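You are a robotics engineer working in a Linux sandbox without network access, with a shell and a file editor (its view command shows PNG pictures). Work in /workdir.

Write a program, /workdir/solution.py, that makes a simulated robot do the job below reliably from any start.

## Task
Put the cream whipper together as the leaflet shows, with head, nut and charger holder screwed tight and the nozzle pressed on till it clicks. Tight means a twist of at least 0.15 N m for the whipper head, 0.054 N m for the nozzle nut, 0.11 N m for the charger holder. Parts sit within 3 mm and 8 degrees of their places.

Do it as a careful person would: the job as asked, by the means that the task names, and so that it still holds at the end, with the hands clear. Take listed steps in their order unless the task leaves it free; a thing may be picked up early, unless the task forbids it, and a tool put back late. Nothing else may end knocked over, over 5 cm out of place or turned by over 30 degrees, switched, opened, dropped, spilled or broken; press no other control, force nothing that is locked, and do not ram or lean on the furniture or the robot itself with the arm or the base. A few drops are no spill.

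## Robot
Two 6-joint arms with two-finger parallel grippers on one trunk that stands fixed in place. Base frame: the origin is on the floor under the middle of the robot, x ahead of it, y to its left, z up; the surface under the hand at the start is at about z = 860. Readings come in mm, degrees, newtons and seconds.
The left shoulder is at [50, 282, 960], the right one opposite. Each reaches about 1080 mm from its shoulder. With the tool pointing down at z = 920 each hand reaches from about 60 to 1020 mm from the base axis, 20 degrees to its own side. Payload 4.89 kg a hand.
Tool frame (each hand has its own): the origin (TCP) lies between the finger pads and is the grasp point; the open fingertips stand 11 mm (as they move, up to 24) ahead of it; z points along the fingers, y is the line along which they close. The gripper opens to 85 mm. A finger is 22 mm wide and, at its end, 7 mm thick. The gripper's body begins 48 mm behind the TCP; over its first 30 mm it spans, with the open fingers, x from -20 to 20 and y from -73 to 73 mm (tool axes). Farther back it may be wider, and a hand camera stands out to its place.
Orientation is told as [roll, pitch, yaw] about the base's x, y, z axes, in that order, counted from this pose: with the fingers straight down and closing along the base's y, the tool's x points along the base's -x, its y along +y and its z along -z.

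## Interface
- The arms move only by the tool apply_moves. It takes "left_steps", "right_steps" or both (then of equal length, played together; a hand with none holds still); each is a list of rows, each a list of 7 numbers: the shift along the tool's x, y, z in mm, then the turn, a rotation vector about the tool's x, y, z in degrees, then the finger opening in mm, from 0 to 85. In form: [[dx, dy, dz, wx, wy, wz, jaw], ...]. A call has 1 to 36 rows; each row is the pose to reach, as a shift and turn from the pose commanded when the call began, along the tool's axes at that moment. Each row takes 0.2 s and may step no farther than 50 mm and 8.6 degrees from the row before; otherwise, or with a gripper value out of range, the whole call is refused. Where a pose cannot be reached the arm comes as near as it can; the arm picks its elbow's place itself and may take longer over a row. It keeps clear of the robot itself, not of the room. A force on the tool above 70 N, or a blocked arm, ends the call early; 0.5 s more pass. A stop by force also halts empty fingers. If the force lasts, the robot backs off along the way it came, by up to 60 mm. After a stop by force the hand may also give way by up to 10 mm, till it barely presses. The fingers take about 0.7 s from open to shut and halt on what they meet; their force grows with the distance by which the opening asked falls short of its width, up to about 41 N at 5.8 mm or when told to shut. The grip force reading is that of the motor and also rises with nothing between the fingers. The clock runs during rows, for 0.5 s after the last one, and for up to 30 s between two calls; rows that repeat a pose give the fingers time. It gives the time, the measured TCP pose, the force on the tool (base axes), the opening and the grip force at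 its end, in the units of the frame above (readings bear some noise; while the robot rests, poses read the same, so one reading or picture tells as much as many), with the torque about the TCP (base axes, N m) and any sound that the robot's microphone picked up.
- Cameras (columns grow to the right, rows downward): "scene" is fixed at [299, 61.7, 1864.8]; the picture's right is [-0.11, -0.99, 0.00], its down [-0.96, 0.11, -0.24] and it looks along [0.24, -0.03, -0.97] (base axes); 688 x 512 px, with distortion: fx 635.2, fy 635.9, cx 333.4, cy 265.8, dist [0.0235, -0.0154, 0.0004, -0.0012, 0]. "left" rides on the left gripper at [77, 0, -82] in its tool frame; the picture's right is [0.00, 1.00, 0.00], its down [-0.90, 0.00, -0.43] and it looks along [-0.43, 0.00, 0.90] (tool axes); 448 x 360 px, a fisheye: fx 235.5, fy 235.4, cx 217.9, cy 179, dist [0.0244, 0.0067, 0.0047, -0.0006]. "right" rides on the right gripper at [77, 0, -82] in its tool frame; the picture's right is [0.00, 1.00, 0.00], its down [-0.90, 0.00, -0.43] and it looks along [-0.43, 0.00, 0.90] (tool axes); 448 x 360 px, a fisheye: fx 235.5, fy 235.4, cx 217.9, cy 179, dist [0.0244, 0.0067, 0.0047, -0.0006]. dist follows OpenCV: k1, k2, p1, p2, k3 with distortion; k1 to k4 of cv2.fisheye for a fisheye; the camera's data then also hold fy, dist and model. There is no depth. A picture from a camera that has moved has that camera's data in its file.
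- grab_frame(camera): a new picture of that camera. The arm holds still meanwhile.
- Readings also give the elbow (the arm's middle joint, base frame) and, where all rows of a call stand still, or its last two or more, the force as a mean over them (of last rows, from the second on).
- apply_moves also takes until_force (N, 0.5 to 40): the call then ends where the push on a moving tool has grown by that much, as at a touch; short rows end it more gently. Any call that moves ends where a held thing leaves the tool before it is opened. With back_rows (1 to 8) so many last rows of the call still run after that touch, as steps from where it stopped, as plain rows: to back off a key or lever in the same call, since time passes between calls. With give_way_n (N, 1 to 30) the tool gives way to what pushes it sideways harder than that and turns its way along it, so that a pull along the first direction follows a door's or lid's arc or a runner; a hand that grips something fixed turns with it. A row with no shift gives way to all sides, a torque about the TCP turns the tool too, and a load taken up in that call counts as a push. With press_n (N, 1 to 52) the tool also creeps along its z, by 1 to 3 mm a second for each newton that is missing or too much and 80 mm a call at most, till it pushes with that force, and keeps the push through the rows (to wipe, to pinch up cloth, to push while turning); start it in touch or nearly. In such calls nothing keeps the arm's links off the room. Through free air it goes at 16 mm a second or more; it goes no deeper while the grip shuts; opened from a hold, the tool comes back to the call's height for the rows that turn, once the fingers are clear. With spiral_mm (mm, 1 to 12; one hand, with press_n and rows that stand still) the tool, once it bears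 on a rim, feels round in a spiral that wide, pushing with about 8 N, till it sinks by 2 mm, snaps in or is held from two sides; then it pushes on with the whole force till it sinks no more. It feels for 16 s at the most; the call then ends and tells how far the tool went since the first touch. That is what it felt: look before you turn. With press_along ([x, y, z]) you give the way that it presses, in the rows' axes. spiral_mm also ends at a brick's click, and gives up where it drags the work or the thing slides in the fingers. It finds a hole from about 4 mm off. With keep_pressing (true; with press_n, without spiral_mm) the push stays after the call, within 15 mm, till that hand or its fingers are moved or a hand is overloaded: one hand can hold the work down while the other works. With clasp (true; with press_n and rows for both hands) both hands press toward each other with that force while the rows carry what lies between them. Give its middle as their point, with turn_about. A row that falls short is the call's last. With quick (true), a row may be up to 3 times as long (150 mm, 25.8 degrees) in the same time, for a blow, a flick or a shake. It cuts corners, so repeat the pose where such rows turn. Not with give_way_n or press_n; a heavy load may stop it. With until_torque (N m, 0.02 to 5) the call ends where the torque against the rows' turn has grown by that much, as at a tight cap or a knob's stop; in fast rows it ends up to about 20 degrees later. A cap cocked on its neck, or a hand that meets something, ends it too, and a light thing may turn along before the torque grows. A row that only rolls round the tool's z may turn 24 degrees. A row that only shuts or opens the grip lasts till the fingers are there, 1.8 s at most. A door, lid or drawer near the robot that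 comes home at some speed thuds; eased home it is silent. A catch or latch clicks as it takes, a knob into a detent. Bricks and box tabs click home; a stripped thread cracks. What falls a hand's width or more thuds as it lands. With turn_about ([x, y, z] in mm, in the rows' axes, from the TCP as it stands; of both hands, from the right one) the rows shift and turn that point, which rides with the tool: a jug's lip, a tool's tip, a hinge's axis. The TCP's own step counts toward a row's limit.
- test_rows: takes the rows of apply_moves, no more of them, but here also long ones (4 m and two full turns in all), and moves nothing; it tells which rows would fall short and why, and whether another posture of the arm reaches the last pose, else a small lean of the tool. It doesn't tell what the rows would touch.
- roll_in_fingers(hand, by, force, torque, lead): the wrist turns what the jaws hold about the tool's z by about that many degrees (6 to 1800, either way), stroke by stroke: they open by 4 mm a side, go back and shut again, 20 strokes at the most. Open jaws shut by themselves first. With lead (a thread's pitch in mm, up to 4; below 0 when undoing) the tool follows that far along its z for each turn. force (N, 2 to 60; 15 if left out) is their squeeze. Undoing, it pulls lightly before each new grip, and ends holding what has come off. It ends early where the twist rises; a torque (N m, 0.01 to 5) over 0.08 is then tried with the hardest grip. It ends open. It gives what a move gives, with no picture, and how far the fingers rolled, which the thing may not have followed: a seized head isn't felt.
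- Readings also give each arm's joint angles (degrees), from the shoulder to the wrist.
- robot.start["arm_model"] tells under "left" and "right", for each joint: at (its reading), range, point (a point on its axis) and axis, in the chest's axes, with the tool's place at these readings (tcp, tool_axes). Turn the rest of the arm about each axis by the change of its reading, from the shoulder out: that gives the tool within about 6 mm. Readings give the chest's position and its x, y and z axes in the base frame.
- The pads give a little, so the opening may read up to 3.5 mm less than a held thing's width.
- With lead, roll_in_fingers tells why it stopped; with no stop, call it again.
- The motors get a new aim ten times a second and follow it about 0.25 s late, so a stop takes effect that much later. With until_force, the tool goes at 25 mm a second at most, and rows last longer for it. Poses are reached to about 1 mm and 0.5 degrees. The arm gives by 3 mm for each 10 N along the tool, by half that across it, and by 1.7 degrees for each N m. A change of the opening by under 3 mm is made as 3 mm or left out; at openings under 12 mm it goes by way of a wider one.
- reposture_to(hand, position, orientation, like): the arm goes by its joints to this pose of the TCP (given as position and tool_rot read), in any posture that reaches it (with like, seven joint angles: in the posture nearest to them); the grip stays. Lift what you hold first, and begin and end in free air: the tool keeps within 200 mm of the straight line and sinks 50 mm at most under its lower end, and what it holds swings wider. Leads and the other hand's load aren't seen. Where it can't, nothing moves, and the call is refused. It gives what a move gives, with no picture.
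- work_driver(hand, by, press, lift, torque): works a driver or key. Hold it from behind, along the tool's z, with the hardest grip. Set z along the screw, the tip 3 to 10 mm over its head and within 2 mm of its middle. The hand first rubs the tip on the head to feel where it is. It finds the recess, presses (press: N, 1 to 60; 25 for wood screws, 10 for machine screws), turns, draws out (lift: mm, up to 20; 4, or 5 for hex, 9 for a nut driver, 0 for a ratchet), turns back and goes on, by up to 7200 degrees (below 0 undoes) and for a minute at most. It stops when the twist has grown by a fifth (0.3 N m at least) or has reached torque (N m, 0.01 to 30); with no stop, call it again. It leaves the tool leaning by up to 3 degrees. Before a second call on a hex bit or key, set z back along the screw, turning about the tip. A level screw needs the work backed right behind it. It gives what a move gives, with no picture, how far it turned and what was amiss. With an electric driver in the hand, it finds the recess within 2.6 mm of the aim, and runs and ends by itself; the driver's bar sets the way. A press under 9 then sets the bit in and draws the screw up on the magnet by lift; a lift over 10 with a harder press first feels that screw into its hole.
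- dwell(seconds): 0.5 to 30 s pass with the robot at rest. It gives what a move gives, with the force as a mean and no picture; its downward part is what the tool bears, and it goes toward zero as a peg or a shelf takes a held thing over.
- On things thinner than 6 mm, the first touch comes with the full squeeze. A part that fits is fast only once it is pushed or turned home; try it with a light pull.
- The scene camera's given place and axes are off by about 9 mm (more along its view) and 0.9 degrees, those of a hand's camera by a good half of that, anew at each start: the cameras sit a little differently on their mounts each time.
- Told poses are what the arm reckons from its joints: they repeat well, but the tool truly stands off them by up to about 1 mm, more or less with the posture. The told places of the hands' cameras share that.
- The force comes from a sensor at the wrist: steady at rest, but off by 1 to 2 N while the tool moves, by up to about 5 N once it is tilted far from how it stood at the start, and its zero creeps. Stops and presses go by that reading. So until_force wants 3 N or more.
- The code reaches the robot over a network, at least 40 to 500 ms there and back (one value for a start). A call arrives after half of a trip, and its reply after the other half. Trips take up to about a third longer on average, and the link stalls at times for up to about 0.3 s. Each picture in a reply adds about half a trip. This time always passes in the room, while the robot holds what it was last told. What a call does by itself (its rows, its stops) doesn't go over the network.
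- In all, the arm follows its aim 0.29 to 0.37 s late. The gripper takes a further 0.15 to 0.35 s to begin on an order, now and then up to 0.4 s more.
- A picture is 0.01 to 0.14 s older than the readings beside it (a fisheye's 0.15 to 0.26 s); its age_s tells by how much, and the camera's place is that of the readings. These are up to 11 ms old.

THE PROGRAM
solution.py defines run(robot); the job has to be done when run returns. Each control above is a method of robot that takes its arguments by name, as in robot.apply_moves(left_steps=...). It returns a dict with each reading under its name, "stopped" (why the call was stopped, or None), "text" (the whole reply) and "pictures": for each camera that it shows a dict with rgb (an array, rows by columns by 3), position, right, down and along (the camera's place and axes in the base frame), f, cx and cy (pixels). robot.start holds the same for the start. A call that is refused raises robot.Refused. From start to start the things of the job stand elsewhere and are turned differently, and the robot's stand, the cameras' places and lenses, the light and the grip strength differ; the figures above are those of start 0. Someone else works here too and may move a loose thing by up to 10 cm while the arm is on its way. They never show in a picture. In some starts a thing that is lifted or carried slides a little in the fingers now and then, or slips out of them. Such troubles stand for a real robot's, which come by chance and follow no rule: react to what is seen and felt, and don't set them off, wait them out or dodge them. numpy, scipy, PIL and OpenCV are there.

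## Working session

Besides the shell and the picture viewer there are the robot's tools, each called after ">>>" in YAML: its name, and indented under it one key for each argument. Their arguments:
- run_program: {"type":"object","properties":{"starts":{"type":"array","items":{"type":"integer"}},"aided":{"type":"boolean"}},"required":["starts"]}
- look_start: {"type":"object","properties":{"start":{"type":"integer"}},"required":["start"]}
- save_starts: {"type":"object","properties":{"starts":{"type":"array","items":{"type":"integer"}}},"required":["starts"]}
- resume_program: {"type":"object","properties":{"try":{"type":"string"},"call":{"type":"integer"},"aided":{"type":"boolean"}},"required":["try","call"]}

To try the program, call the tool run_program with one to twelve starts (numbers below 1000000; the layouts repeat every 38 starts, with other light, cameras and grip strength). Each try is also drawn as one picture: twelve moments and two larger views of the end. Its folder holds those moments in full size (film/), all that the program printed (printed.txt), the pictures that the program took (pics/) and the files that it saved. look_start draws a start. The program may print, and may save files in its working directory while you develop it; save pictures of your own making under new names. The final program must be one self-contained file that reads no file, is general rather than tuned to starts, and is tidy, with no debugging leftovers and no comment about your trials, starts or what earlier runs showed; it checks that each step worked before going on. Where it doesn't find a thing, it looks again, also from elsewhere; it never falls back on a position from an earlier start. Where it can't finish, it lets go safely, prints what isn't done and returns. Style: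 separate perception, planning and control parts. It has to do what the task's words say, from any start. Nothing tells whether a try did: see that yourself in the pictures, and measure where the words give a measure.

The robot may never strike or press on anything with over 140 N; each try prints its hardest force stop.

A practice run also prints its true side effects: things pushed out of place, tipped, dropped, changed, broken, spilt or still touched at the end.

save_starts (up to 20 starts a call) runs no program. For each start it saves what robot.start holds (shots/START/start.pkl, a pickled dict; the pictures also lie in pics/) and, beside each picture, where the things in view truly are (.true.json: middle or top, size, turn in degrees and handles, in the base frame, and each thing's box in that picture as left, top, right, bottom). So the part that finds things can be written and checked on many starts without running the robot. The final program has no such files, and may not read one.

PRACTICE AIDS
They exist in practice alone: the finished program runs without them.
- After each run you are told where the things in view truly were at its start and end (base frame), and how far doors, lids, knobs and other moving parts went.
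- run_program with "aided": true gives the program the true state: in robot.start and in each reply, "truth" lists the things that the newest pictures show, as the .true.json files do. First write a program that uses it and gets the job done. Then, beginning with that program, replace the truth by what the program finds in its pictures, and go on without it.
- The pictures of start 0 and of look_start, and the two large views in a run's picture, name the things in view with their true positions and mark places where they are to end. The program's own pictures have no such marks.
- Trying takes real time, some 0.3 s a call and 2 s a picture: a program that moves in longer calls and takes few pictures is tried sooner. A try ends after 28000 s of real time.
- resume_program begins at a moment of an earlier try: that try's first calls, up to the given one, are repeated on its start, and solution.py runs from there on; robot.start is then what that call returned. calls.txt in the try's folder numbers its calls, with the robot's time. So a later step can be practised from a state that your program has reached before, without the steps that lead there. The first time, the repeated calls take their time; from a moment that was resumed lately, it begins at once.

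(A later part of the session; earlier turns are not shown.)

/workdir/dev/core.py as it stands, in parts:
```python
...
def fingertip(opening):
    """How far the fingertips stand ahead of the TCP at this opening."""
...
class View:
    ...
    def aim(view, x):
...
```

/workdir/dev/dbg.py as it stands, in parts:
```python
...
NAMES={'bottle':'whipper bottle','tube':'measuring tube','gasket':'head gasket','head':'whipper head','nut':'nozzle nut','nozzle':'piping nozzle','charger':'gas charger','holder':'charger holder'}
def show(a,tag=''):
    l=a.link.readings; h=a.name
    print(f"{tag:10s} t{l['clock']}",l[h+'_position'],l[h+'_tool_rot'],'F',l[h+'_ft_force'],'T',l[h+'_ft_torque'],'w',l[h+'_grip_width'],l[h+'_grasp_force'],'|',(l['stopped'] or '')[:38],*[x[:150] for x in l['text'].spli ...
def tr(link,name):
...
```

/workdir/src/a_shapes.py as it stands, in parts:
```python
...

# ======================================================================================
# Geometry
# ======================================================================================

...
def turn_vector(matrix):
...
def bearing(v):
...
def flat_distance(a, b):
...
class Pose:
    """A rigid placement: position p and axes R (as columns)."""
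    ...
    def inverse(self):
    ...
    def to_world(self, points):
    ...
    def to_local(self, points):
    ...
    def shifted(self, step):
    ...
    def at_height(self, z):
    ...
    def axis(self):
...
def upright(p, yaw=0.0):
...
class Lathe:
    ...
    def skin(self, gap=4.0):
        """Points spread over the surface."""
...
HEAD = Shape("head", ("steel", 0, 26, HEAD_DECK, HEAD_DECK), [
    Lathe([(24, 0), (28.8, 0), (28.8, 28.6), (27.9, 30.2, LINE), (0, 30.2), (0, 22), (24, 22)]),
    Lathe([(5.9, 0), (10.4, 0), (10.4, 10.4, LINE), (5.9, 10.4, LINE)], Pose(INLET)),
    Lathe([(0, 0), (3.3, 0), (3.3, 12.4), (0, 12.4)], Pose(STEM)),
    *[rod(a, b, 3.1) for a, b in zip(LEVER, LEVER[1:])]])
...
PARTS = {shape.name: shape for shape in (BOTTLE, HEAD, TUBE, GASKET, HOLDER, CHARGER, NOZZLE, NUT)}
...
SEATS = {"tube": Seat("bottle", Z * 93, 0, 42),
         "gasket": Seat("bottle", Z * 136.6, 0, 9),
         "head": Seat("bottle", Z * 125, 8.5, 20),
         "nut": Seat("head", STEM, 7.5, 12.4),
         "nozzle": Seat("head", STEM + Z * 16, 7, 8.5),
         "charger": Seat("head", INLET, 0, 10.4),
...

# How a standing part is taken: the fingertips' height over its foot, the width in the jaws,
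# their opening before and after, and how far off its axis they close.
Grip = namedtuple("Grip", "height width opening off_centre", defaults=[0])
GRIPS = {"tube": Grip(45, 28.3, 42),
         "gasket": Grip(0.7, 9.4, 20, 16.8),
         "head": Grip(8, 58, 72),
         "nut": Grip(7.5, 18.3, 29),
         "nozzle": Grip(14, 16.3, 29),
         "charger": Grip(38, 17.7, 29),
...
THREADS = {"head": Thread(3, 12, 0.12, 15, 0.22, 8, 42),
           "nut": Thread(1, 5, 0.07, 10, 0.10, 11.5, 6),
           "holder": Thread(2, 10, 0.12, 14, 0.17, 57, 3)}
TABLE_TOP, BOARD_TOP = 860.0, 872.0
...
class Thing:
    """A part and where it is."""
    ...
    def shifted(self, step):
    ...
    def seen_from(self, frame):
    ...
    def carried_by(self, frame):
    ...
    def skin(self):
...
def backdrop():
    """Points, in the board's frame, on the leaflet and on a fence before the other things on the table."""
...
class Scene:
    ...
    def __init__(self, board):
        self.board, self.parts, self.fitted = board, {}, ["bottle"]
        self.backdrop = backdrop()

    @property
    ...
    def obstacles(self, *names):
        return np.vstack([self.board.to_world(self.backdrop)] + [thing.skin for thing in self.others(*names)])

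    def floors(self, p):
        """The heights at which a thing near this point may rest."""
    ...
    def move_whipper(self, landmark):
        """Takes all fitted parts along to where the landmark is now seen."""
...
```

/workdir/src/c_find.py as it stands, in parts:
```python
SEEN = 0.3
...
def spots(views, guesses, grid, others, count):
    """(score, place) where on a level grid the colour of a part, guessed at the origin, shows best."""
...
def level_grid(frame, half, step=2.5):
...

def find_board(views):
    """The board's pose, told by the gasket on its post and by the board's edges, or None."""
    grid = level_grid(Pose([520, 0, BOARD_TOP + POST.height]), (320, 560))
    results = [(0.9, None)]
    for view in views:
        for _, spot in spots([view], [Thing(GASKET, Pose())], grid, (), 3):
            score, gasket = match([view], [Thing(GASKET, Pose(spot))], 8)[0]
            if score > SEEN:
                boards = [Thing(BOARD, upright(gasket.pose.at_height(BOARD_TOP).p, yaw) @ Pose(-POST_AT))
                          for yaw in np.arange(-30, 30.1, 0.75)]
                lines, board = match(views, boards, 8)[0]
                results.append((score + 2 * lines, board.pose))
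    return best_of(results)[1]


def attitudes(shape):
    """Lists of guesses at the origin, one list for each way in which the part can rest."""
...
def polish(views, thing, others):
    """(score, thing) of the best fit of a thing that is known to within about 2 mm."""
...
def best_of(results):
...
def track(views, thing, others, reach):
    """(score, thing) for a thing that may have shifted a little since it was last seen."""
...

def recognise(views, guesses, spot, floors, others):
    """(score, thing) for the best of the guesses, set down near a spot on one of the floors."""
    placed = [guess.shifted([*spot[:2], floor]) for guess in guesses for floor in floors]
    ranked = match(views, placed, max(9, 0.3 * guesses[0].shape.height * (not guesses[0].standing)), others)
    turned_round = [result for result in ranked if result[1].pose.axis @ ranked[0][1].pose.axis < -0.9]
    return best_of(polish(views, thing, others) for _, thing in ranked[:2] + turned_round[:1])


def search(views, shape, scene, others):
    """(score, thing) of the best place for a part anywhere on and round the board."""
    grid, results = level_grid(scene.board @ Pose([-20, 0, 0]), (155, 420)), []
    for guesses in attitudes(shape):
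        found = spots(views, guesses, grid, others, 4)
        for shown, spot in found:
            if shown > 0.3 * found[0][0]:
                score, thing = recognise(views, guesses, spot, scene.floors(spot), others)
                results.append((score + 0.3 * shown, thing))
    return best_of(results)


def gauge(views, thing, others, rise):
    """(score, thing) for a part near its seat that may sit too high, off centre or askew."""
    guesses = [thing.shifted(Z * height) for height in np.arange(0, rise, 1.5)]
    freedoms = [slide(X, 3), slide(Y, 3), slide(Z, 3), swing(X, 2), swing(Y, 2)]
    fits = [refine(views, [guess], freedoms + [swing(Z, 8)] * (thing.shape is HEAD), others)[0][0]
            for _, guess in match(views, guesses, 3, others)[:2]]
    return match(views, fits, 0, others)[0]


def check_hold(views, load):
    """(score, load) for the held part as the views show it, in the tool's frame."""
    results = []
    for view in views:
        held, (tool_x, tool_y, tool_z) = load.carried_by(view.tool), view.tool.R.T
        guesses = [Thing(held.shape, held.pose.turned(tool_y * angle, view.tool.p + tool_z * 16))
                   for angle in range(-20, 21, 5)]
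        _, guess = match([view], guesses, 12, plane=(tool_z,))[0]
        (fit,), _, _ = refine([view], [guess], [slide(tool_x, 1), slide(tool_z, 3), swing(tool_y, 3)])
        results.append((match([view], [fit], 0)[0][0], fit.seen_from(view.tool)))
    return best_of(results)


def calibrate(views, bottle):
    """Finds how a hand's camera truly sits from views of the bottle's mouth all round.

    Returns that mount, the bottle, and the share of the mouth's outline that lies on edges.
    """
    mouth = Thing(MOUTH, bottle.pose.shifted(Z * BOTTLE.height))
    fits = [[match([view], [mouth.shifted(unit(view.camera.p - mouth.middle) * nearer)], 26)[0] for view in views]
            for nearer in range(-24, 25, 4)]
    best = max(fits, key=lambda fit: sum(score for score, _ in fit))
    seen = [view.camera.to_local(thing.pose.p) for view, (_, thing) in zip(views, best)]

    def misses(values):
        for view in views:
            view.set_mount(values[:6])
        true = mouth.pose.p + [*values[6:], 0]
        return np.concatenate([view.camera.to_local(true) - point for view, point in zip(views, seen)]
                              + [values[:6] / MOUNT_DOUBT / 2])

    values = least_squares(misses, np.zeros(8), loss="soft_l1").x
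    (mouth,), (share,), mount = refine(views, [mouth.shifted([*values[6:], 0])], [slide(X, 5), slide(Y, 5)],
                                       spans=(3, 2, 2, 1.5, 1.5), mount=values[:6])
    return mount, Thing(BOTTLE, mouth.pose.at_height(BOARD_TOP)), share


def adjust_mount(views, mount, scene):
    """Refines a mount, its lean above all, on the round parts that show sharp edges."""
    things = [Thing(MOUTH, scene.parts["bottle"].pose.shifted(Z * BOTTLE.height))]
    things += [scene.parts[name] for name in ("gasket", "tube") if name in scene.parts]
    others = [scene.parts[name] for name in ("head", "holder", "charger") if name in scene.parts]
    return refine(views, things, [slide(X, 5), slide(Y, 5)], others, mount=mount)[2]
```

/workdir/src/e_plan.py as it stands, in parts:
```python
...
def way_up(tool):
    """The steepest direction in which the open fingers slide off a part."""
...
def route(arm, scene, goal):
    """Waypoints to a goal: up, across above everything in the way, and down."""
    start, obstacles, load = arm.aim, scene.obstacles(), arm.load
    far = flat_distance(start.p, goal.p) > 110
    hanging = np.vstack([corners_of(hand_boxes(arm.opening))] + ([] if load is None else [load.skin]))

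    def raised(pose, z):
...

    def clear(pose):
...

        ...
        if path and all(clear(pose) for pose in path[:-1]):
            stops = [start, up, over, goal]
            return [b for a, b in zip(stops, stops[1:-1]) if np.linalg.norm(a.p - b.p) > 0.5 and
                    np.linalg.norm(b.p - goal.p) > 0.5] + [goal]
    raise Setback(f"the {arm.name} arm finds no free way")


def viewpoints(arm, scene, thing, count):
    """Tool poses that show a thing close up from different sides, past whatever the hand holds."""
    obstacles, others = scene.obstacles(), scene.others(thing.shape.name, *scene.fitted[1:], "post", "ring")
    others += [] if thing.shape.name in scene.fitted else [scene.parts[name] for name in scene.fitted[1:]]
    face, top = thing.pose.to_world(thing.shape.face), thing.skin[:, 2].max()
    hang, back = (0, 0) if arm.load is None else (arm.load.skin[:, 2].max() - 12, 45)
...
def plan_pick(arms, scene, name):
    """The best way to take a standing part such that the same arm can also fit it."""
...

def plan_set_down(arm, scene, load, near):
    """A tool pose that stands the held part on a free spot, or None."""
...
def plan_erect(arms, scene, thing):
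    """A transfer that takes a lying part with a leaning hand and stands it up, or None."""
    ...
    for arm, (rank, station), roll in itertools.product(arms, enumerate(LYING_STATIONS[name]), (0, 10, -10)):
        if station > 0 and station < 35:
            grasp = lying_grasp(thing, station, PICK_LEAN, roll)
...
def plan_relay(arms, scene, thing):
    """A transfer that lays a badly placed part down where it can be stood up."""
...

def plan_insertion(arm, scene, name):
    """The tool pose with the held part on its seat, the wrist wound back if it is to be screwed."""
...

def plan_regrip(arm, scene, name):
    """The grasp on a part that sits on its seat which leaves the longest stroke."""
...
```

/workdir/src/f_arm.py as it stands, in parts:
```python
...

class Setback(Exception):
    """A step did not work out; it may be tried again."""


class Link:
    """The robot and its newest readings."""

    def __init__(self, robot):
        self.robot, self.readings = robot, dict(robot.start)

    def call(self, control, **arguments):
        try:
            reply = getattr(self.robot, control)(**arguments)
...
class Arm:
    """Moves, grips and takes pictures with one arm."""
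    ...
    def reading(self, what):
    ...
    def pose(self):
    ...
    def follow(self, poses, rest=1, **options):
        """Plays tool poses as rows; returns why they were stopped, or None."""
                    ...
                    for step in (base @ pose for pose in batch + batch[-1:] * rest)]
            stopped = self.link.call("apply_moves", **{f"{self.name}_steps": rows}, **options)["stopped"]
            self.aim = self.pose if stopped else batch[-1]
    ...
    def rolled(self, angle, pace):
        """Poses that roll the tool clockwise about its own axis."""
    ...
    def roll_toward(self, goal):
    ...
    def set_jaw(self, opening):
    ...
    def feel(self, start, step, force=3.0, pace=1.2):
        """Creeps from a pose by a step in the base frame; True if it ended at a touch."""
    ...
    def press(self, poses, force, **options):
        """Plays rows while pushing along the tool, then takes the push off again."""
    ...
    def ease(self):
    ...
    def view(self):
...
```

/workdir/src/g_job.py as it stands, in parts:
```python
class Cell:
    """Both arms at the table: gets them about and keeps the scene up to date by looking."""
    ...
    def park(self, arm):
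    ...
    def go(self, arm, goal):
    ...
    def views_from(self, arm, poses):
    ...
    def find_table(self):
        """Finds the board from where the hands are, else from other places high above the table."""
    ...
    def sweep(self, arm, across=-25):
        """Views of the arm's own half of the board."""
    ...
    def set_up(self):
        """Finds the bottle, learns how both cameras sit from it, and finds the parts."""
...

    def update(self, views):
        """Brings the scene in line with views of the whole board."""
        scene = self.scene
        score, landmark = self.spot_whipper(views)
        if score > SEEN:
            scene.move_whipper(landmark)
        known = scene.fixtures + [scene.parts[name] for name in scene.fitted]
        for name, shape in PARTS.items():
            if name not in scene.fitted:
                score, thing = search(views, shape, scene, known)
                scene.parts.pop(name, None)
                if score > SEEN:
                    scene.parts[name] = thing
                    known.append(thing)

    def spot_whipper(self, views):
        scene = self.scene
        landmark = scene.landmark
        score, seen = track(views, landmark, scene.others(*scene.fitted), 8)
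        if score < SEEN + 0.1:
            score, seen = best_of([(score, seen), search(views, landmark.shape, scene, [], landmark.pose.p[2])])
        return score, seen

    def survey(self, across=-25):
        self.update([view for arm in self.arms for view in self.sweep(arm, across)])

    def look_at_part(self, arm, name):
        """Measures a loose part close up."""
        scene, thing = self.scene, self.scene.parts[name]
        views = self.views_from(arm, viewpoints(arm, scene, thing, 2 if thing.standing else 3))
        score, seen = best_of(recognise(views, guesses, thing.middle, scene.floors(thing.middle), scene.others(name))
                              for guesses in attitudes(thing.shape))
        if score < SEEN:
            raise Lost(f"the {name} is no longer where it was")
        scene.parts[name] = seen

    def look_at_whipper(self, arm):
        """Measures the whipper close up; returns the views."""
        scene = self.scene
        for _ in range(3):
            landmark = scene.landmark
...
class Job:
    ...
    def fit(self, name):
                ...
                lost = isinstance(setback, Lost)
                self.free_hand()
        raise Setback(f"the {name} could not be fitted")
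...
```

```bash
cd /workdir && python3 - <<'E'
s=open('src/c_find.py').read()
i=s.index('def search('); j=s.index('def gauge(')
s=s[:i]+'''def search(views, shape, scene, others, height=None):
    """(score, thing) of the best place for a part anywhere on and round the board, or at that height."""
    grid = level_grid((scene.board @ Pose([-20, 0, 0])).at_height(height or BOARD_TOP), (155, 420))
    results = []
    for guesses in attitudes(shape):
        found = spots(views, guesses, grid, others, 4)
        for shown, spot in found:
            if shown > 0.3 * found[0][0]:
                score, thing = recognise(views, guesses, spot, [height] if height else scene.floors(spot), others)
                results.append((score + 0.3 * shown, thing))
    return best_of(results)


def find_whipper(views, scene):
    """(score, thing) for the part that marks the whipper, wherever that now stands."""
    landmark = scene.landmark
    on_top = [scene.parts[name] for name in scene.fitted[scene.fitted.index(landmark.shape.name) + 1:]]
    near = track(views, landmark, on_top, 6)
    if near[0] > SEEN + 0.15:
        return near
    _, far = search(views, landmark.shape, scene, [], landmark.pose.p[2])
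    return near if far is None else best_of([near, polish(views, far, [])])


'''+s[j:]
open('src/c_find.py','w').write(s)

s=open('src/e_plan.py').read()
s=s.replace('''            stops = [start, up, over, goal]
            return [b for a, b in zip(stops, stops[1:-1]) if np.linalg.norm(a.p - b.p) > 0.5 and
                    np.linalg.norm(b.p - goal.p) > 0.5] + [goal]
''','''            return [pose for pose, end in ((up, start), (over, goal)) if pose.p[2] > end.p[2] + 0.5] + [goal]
''')
s=s.replace('''    obstacles, others = scene.obstacles(), scene.others(thing.shape.name, *scene.fitted[1:], "post", "ring")
    others += [] if thing.shape.name in scene.fitted else [scene.parts[name] for name in scene.fitted[1:]]
''','''    obstacles, others = scene.obstacles(), [] if thing.shape.name in scene.fitted else scene.others(thing.shape.name)
''')
s=s.replace('''def plan_insertion(''','''def plan_handling(arms, scene, name):
    """The next thing to do with a loose part so that it ends standing in a hand."""
    thing = scene.parts[name]
    if thing.standing:
        return plan_pick(arms, scene, name)
    return plan_erect(arms, scene, thing) or plan_relay(arms, scene, thing)


def plan_insertion(''')
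s=s.replace("if station > 0 and station < 35:","if 0 < station < 35:")
open('src/e_plan.py','w').write(s)

s=open('src/f_arm.py').read()
i=s.index('class Setback'); j=s.index('class Link')
s=s[:i]+s[j:]
open('src/f_arm.py','w').write(s)
s=open('src/a_shapes.py').read()
s=s.replace('''
# ======================================================================================
# Geometry''','''

class Setback(Exception):
    """A step did not work out; it may be tried again."""


class Lost(Setback):
    """A thing is not where it was; the table has to be looked over again."""


# ======================================================================================
# Geometry''',1)
s=s.replace('''        return np.vstack([self.board.to_world(self.backdrop)] + [thing.skin for thing in self.others(*names)])''','''        return np.vstack([self.surroundings] + [thing.skin for thing in self.others(*names)])''')
s=s.replace('''        self.backdrop = backdrop()
''','''        trunk = [(120, y, z) for y in range(-480, 481, 20) for z in range(860, 1001, 20)]
        self.surroundings = np.vstack([board.to_world(backdrop()), trunk])
''')
open('src/a_shapes.py','w').write(s)

s=open('src/g_job.py').read()
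i=s.index('    def update(self'); 
s=s[:i]+'''    def update(self, views):
        """Brings the scene in line with views of the whole board."""
        scene = self.scene
        score, landmark = find_whipper(views, scene)
        if score > SEEN:
            scene.move_whipper(landmark)
        known = scene.fixtures + [scene.parts[name] for name in scene.fitted]
        for name, shape in PARTS.items():
            if name not in scene.fitted:
                score, thing = search(views, shape, scene, known)
                scene.parts.pop(name, None)
                if score > SEEN:
                    scene.parts[name] = thing
                    known.append(thing)

    def survey(self, across):
        self.update([view for arm in self.arms for view in self.sweep(arm, across)])

    def look_at_part(self, arm, name):
        """Measures a loose part close up."""
        scene, thing = self.scene, self.scene.parts[name]
        views = self.views_from(arm, viewpoints(arm, scene, thing, 2 if thing.standing else 3))
        score, seen = best_of(recognise(views, guesses, thing.middle, scene.floors(thing.middle), scene.others(name))
                              for guesses in attitudes(thing.shape))
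        if score < SEEN:
            raise Lost(f"the {name} is no longer where it was")
        scene.parts[name] = seen

    def look_at_whipper(self, arm):
        """Measures the whipper close up; returns the views."""
        scene = self.scene
        for _ in range(3):
            before = scene.landmark
            views = self.views_from(arm, viewpoints(arm, scene, before, 2))
            score, seen = find_whipper(views, scene)
            if score < SEEN:
                break
            scene.move_whipper(seen)
            if flat_distance(seen.pose.p, before.pose.p) < 12:
                return views
        raise Lost("the whipper is no longer where it was")


class Job:
    """Fits the parts one by one, checks each, and tries again where a step goes wrong."""

    TRIES = 7

    def __init__(self, cell):
        self.cell, self.scene, self.arm = cell, cell.scene, cell.arms[0]
        self.offered, self.way_back = set(), None

    def fit(self, name):
        lost = False
        for attempt in range(self.TRIES):
            try:
                if name in self.offered and self.find_on_seat(name):
                    self.resume(name)
                else:
                    if lost or name not in self.scene.parts:
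                        self.cell.survey((-25, 15, -60)[attempt % 3])
                    self.fetch(name)
                    self.insert(name)
                    self.secure(name)
                self.confirm(name)
                return
            except Setback as setback:
                print(f"{name}: {setback}")
                lost = isinstance(setback, Lost)
                self.free_hand()
        raise Setback(f"the {name} could not be fitted")

    def fetch(self, name):
        """Stands the part up if it lies, and takes it from above."""
        for _ in range(4):
            if name not in self.scene.parts:
                raise Lost(f"the {name} is not to be seen")
            self.arm = plan_handling(self.cell.arms, self.scene, name).arm
            self.arm.set_jaw(max(GRIPS[name].opening, 60))
            self.cell.look_at_part(self.arm, name)
            plan = plan_handling([self.arm], self.scene, name)
            self.take(name, plan.grasp)
            self.way_back = plan.grasp
            self.withdraw(20)
            if plan.release is None:
                return
            self.set_down(plan.release)
        raise Setback(f"the {name} does not come to stand")

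    def take(self, name, grasp):
        arm, thing, grip = self.arm, self.scene.parts[name], GRIPS[name]
        drop = way_up(grasp) * (thing.skin[:, 2].max() + 14 - grasp.to_world(Z * fingertip(grip.opening))[2])
        arm.set_jaw(grip.opening)
        self.cell.go(arm, grasp.shifted(drop))
        if arm.feel(grasp.shifted(drop), -drop, force=6, pace=4):
            raise Setback("the fingers met something on the way down")
        score, seen = track([arm.view()], thing, self.scene.others(name), 6)
        if score < SEEN - 0.08:
            raise Lost(f"the {name} is not between the fingers")
        if flat_distance(seen.middle, thing.middle) > 2.5:
            self.scene.parts[name] = seen
            raise Setback(f"the {name} has shifted")
        self.close_on(name)

    def close_on(self, name):
        arm, grip = self.arm, GRIPS[name]
        if abs(arm.set_jaw(0) - grip.width) > 2.5:
            raise Setback(f"the jaws did not close on the {name} as they should")
        load = self.scene.parts.pop(name).seen_from(arm.pose)
        between_pads = load.pose.to_world(Z * load.pose.to_local(Z * 16)[2])
        arm.load = load.shifted(-Y * (between_pads[1] + grip.off_centre))

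    def let_go(self, opening=None):
        """Opens the jaws and enters the part in the scene where it was held."""
        arm, name = self.arm, self.arm.load.shape.name
        self.scene.parts[name], arm.load, self.way_back = arm.load.carried_by(arm.pose), None, None
        arm.ease()
        arm.set_jaw(opening or GRIPS[name].opening)

    def withdraw(self, height):
        arm = self.arm
        arm.follow([arm.aim.shifted(way_up(arm.aim) * height * share) for share in (0.1, 0.3, 0.6, 1)])

    def set_down(self, release):
        arm, name = self.arm, self.arm.load.shape.name
        self.cell.go(arm, release.shifted(Z * 12))
        self.check_width()
        arm.feel(release.shifted(Z * 12), -Z * 17)
        self.let_go()
        self.withdraw(self.scene.parts[name].skin[:, 2].max() - BOARD_TOP + 15)

    def check_width(self):
        name = self.arm.load.shape.name
        if self.arm.opening < GRIPS[name].width - 3.5:
            self.arm.load = None
            raise Lost(f"the {name} has slipped out")

    def insert(self, name):
        """Carries the held part to its seat and lowers it until it bears."""
        arm, seat = self.arm, SEATS[name]
        views = self.cell.look_at_whipper(arm)
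        self.check_width()
        score, load = check_hold(views, arm.load)
        seated = plan_insertion(arm, self.scene, name)
        start = seated.shifted(Z * (seat.entry + 6))
        self.cell.go(arm, start)
        self.offered.add(name)
        self.check_width()
        if name == "gasket":
            arm.feel(start, -Z * 6)
        else:
            touched = arm.feel(start, -Z * (seat.entry + 6 - seat.touch + 5))
            if not touched or abs(arm.pose.p[2] - seated.p[2] - seat.touch) > 3.5:
                raise Setback(f"the {name} does not go onto its seat")
        self.way_back = None

    def secure(self, name):
        if name in THREADS:
            self.screw(name)
        elif name == "nozzle":
            self.snap_on()
        self.let_go(16 if name == "gasket" else None)
        self.withdraw(45 if name == "head" else 30)

    def screw(self, name):
        arm, thread, home = self.arm, THREADS[name], self.scene.home(name).pose.p
        foot = arm.load.carried_by(arm.pose).pose.p[2]
        for _ in range(int(SEATS[name].touch / thread.pitch * 1.5) + 6):
            stroke = arm.stroke(arm.angles)
            stopped = arm.press(arm.rolled(stroke - 2, 12), thread.press, until_torque=thread.snug)
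            self.check_width()
            foot = max(foot - thread.pitch * (stroke - arm.stroke(arm.angles)) / 360, home[2])
            self.let_go()
            self.scene.parts[name] = Thing(PARTS[name], upright([*home[:2], foot], self.scene.parts[name].pose.yaw))
            self.withdraw(thread.lift)
            zero = self.regrip(name)
            if stopped and self.tighten(thread, zero):
                return
        raise Setback(f"the {name} does not come tight")

    def regrip(self, name):
        """Takes hold of a seated part with the wrist wound back; returns the torque sensor's zero."""
        arm = self.arm
        grasp = plan_regrip(arm, self.scene, name)
        arm.roll_toward(grasp)
        above = grasp.at_height(arm.aim.p[2])
        if arm.feel(above, grasp.p - above.p, force=6, pace=4):
            raise Setback("the fingers met something on the way down")
        zero = arm.reading("ft_torque")[2]
        self.close_on(name)
        return zero

    def tighten(self, thread, zero):
        arm = self.arm
        for _ in range(9):
            arm.press(arm.rolled(3, 3), thread.bear)
            if abs(arm.twist - zero) > thread.tight:
                return True
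        return False

    def snap_on(self):
        arm = self.arm
        for force in (28, 36):
            arm.press([arm.aim] * 6, force)
            if "snap" in self.cell.link.readings["text"]:
                return
        raise Setback("the nozzle does not click")

    def find_on_seat(self, name):
        """Looks whether the part sits on the whipper; if so, enters it in the scene as it is seen."""
        scene = self.scene
        believed = scene.parts.get(name, scene.home(name))
        scene.parts[name] = Thing(believed.shape, upright(scene.home(name).pose.p, believed.pose.yaw))
        scene.fitted.append(name)
        try:
            self.arm.set_jaw(70)
            views = self.cell.look_at_whipper(self.arm)
            others = [scene.parts[other] for other in scene.fitted[1:-1] if other not in COVERED_BY.get(name, ())]
            score, seen = gauge(views, scene.parts[name], others, min(SEATS[name].entry, 14))
        except Lost:
            score, seen = 0.0, None
        finally:
            scene.fitted.pop()
        scene.parts[name] = seen if score > SEEN else believed
        return score > SEEN

    def resume(self, name):
        if name in THREADS or name == "nozzle":
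            self.take(name, plan_regrip(self.arm, self.scene, name))
            self.secure(name)

    def confirm(self, name):
        scene = self.scene
        if not self.find_on_seat(name):
            scene.parts.pop(name, None)
            raise Lost(f"the {name} is not on the whipper")
        scene.parts[name] = Thing(PARTS[name], upright(scene.home(name).pose.p, scene.parts[name].pose.yaw))
        scene.fitted.append(name)

    def free_hand(self):
        """Puts back what the hand holds, or leaves it on its seat, and draws the hand away."""
        arm = self.arm
        if arm.load is not None and self.way_back is not None:
            self.withdraw(SEATS[arm.load.shape.name].entry + 10)
            self.set_down(self.way_back)
            return
        if arm.load is not None:
            self.let_go()
        elif arm.jaw < 10:
            arm.set_jaw(arm.opening + 12)
        self.withdraw(50)


def run(robot):
    cell = Cell(robot)
    try:
        cell.find_table()
        cell.set_up()
        job = Job(cell)
        for name in SEATS:
            job.fit(name)
    except Setback as setback:
        print(setback)
    for arm in cell.arms:
        cell.park(arm)
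'''
open('src/g_job.py','w').write(s)
s=open('src/a_shapes.py').read()
s=s.replace('''
# How a standing part''','''COVERED_BY = {"head": ("tube", "gasket"), "nozzle": ("nut",), "holder": ("charger",)}

# How a standing part''',1)
open('src/a_shapes.py','w').write(s)
E
cat > dev/log.py <<'E'

import time as _time, traceback as _tb
_LOG=open('log.txt','w'); _S={'link':None,'T':{},'n':0,'views':[],'cell':None}
def _l(*a):
    c=_S['link'].readings['clock'] if _S['link'] else 0
    print(f"[{_S['n']} {c:.0f}]",*a,file=_LOG,flush=True)
def _th(t):
    if t is None: return 'None'
    s=f"{t.shape.name} {np.round(t.pose.p,1)} "+(f"yaw{t.pose.yaw:.0f} tilt{np.degrees(np.arccos(min(1,t.pose.axis[2]))):.1f}" if t.standing else f"az{bearing(t.pose.axis):.0f}")
    g=_S['T'].get(NAMES.get(t.shape.name))
    if g:
        c=t.middle+(t.pose.R[:,1]*8 if t.shape is HEAD else 0)
        s+=f" | true d{np.round(c[:2]-g['centre'][:2],1)} z{g['foot_top_z']} tilt{g['tilt']}"
    return s
_call=Link.call
def _c(self,control,**kw):
    _S['link']=self; _S['n']+=1
    r=_call(self,control,**kw)
    for t in r.get('truth') or []:
        if t['name'] in NAMES.values():
            o=_S['T'].get(t['name'])
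            if o and np.linalg.norm(np.subtract(o['centre'],t['centre']))>2.5 and not any(a.load is not None and NAMES[a.load.shape.name]==t['name'] for a in _S['cell'].arms): _l('   TRUTH',t['name'],o['centre'],'->',t['centre'],'tilt',t['tilt'])
            _S['T'][t['name']]=t
    extra=[x[:140] for x in r['text'].split('\n') if x.startswith('heard')]
    if control=='apply_moves':
        h='left' if 'left_steps' in kw else 'right'; o={k:v for k,v in kw.items() if not k.endswith('steps')}
        if o or r['stopped'] or extra or len(kw[h+'_steps'])==1: _l('  mv',h[0],len(kw[h+'_steps']),*[f'{k[:9]}={v}' for k,v in o.items()],r[h+'_position'],r[h+'_tool_rot'][2],'F',r[h+'_ft_force'],'Tz',r[h+'_ft_torque'][2],'w',r[h+'_grip_width'],(r['stopped'] or '')[:45],*extra)
    return r
Link.call=_c
_view=Arm.view
def _v(self):
    v=_view(self); v.n=_S['n']
    _S['views'].append(dict(n=v.n,arm=self.name,tool=(v.tool.p,v.tool.R),opening=self.opening,mount=self.mount,load=self.load and (self.load.shape.name,self.load.pose.p,self.load.pose.R),truth=dict(_S['T']),
        parts={k:(t.pose.p,t.pose.R) for k,t in _S['cell'].scene.parts.items()} if _S['cell'].scene else {},fitted=list(_S['cell'].scene.fitted) if _S['cell'].scene else [],board=_S['cell'].scene and (_S['cell'].scene.board.p,_S['cell'].scene.board.R)))
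    return v
Arm.view=_v
_depth=[0]
def _wrap(name,fmt):
    f=globals()[name]
    def g(*a,**k):
        _depth[0]+=1; t0=_time.process_time()
        try: r=f(*a,**k)
        finally: _depth[0]-=1
        if _depth[0]==0: _l(name,fmt(r,*a),f'({_time.process_time()-t0:.1f}s)')
        return r
    globals()[name]=g
_st=lambda r,vs,*a:f"{[v.n for v in vs] if len(vs)<4 else len(vs)} {r[0]:.2f} {_th(r[1])}"
for _n in('search','recognise','track','find_whipper','gauge'): _wrap(_n,_st)
def _hold(r,vs,load):
    d=load.pose.inverse()@r[1].pose; s=f"{[v.n for v in vs]} {r[0]:.2f} {load.shape.name} load{np.round(load.pose.p,1)} d{np.round(r[1].pose.p-load.pose.p,1)} tilt{np.round(turn_vector(r[1].pose.R@load.pose.R.T),1)}"
    return s+' || '+_th(load.carried_by(vs[-1].tool))
_wrap('check_hold',_hold)
_wrap('calibrate',lambda r,*a:f"{r[0]} {r[2]:.2f} {_th(r[1])}"); _wrap('adjust_mount',lambda r,*a:r); _wrap('find_board',lambda r,*a:r and (r.p,r.yaw))
_ps=lambda p:p and f"{np.round(p.p,1)} yaw{bearing(-p.R[:,0]):.0f} ax{np.round(p.axis,2)}"
_wrap('plan_handling',lambda r,*a:f"{a[2]} {r.arm.name} merit {r.merit:.1f} {_ps(r.grasp)} -> {_ps(r.release)}")
for _n in('plan_insertion','plan_regrip'): _wrap(_n,lambda r,*a:_ps(r))
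def _meth(cls,name):
    f=getattr(cls,name)
    def g(self,*a,**k):
        _l('>',name,*[x for x in a if isinstance(x,str)])
        try: return f(self,*a,**k)
        except Setback as e: _l('!! in',name,e); raise
    setattr(cls,name,g)
for _n in('fit','fetch','take','set_down','insert','secure','tighten','confirm','resume','free_hand'): _meth(Job,_n)
_meth(Cell,'survey')
_ci=Cell.__init__
def _cinit(self,robot): _S['cell']=self; _ci(self,robot)
Cell.__init__=_cinit
_run=run
def run(robot):
    try: _run(robot)
    except Exception: _l(_tb.format_exc()); print(_tb.format_exc()[-600:])
    finally:
        pickle.dump(_S['views'],open('views.pkl','wb')); sc=_S['cell'].scene
        print('END',_S['n'],_S['link'].readings['clock'],sc and sc.fitted[-1]); _l('END',sc and sc.fitted)
E
python3 dev/build.py dbg.py log.py; python3 -c "
import ast;ast.parse(open('/workdir/solution.py').read())"; python3 -m pyflakes dev/core.py 2>&1 | head
```

```text
python3.13: No module named pyflakes
```

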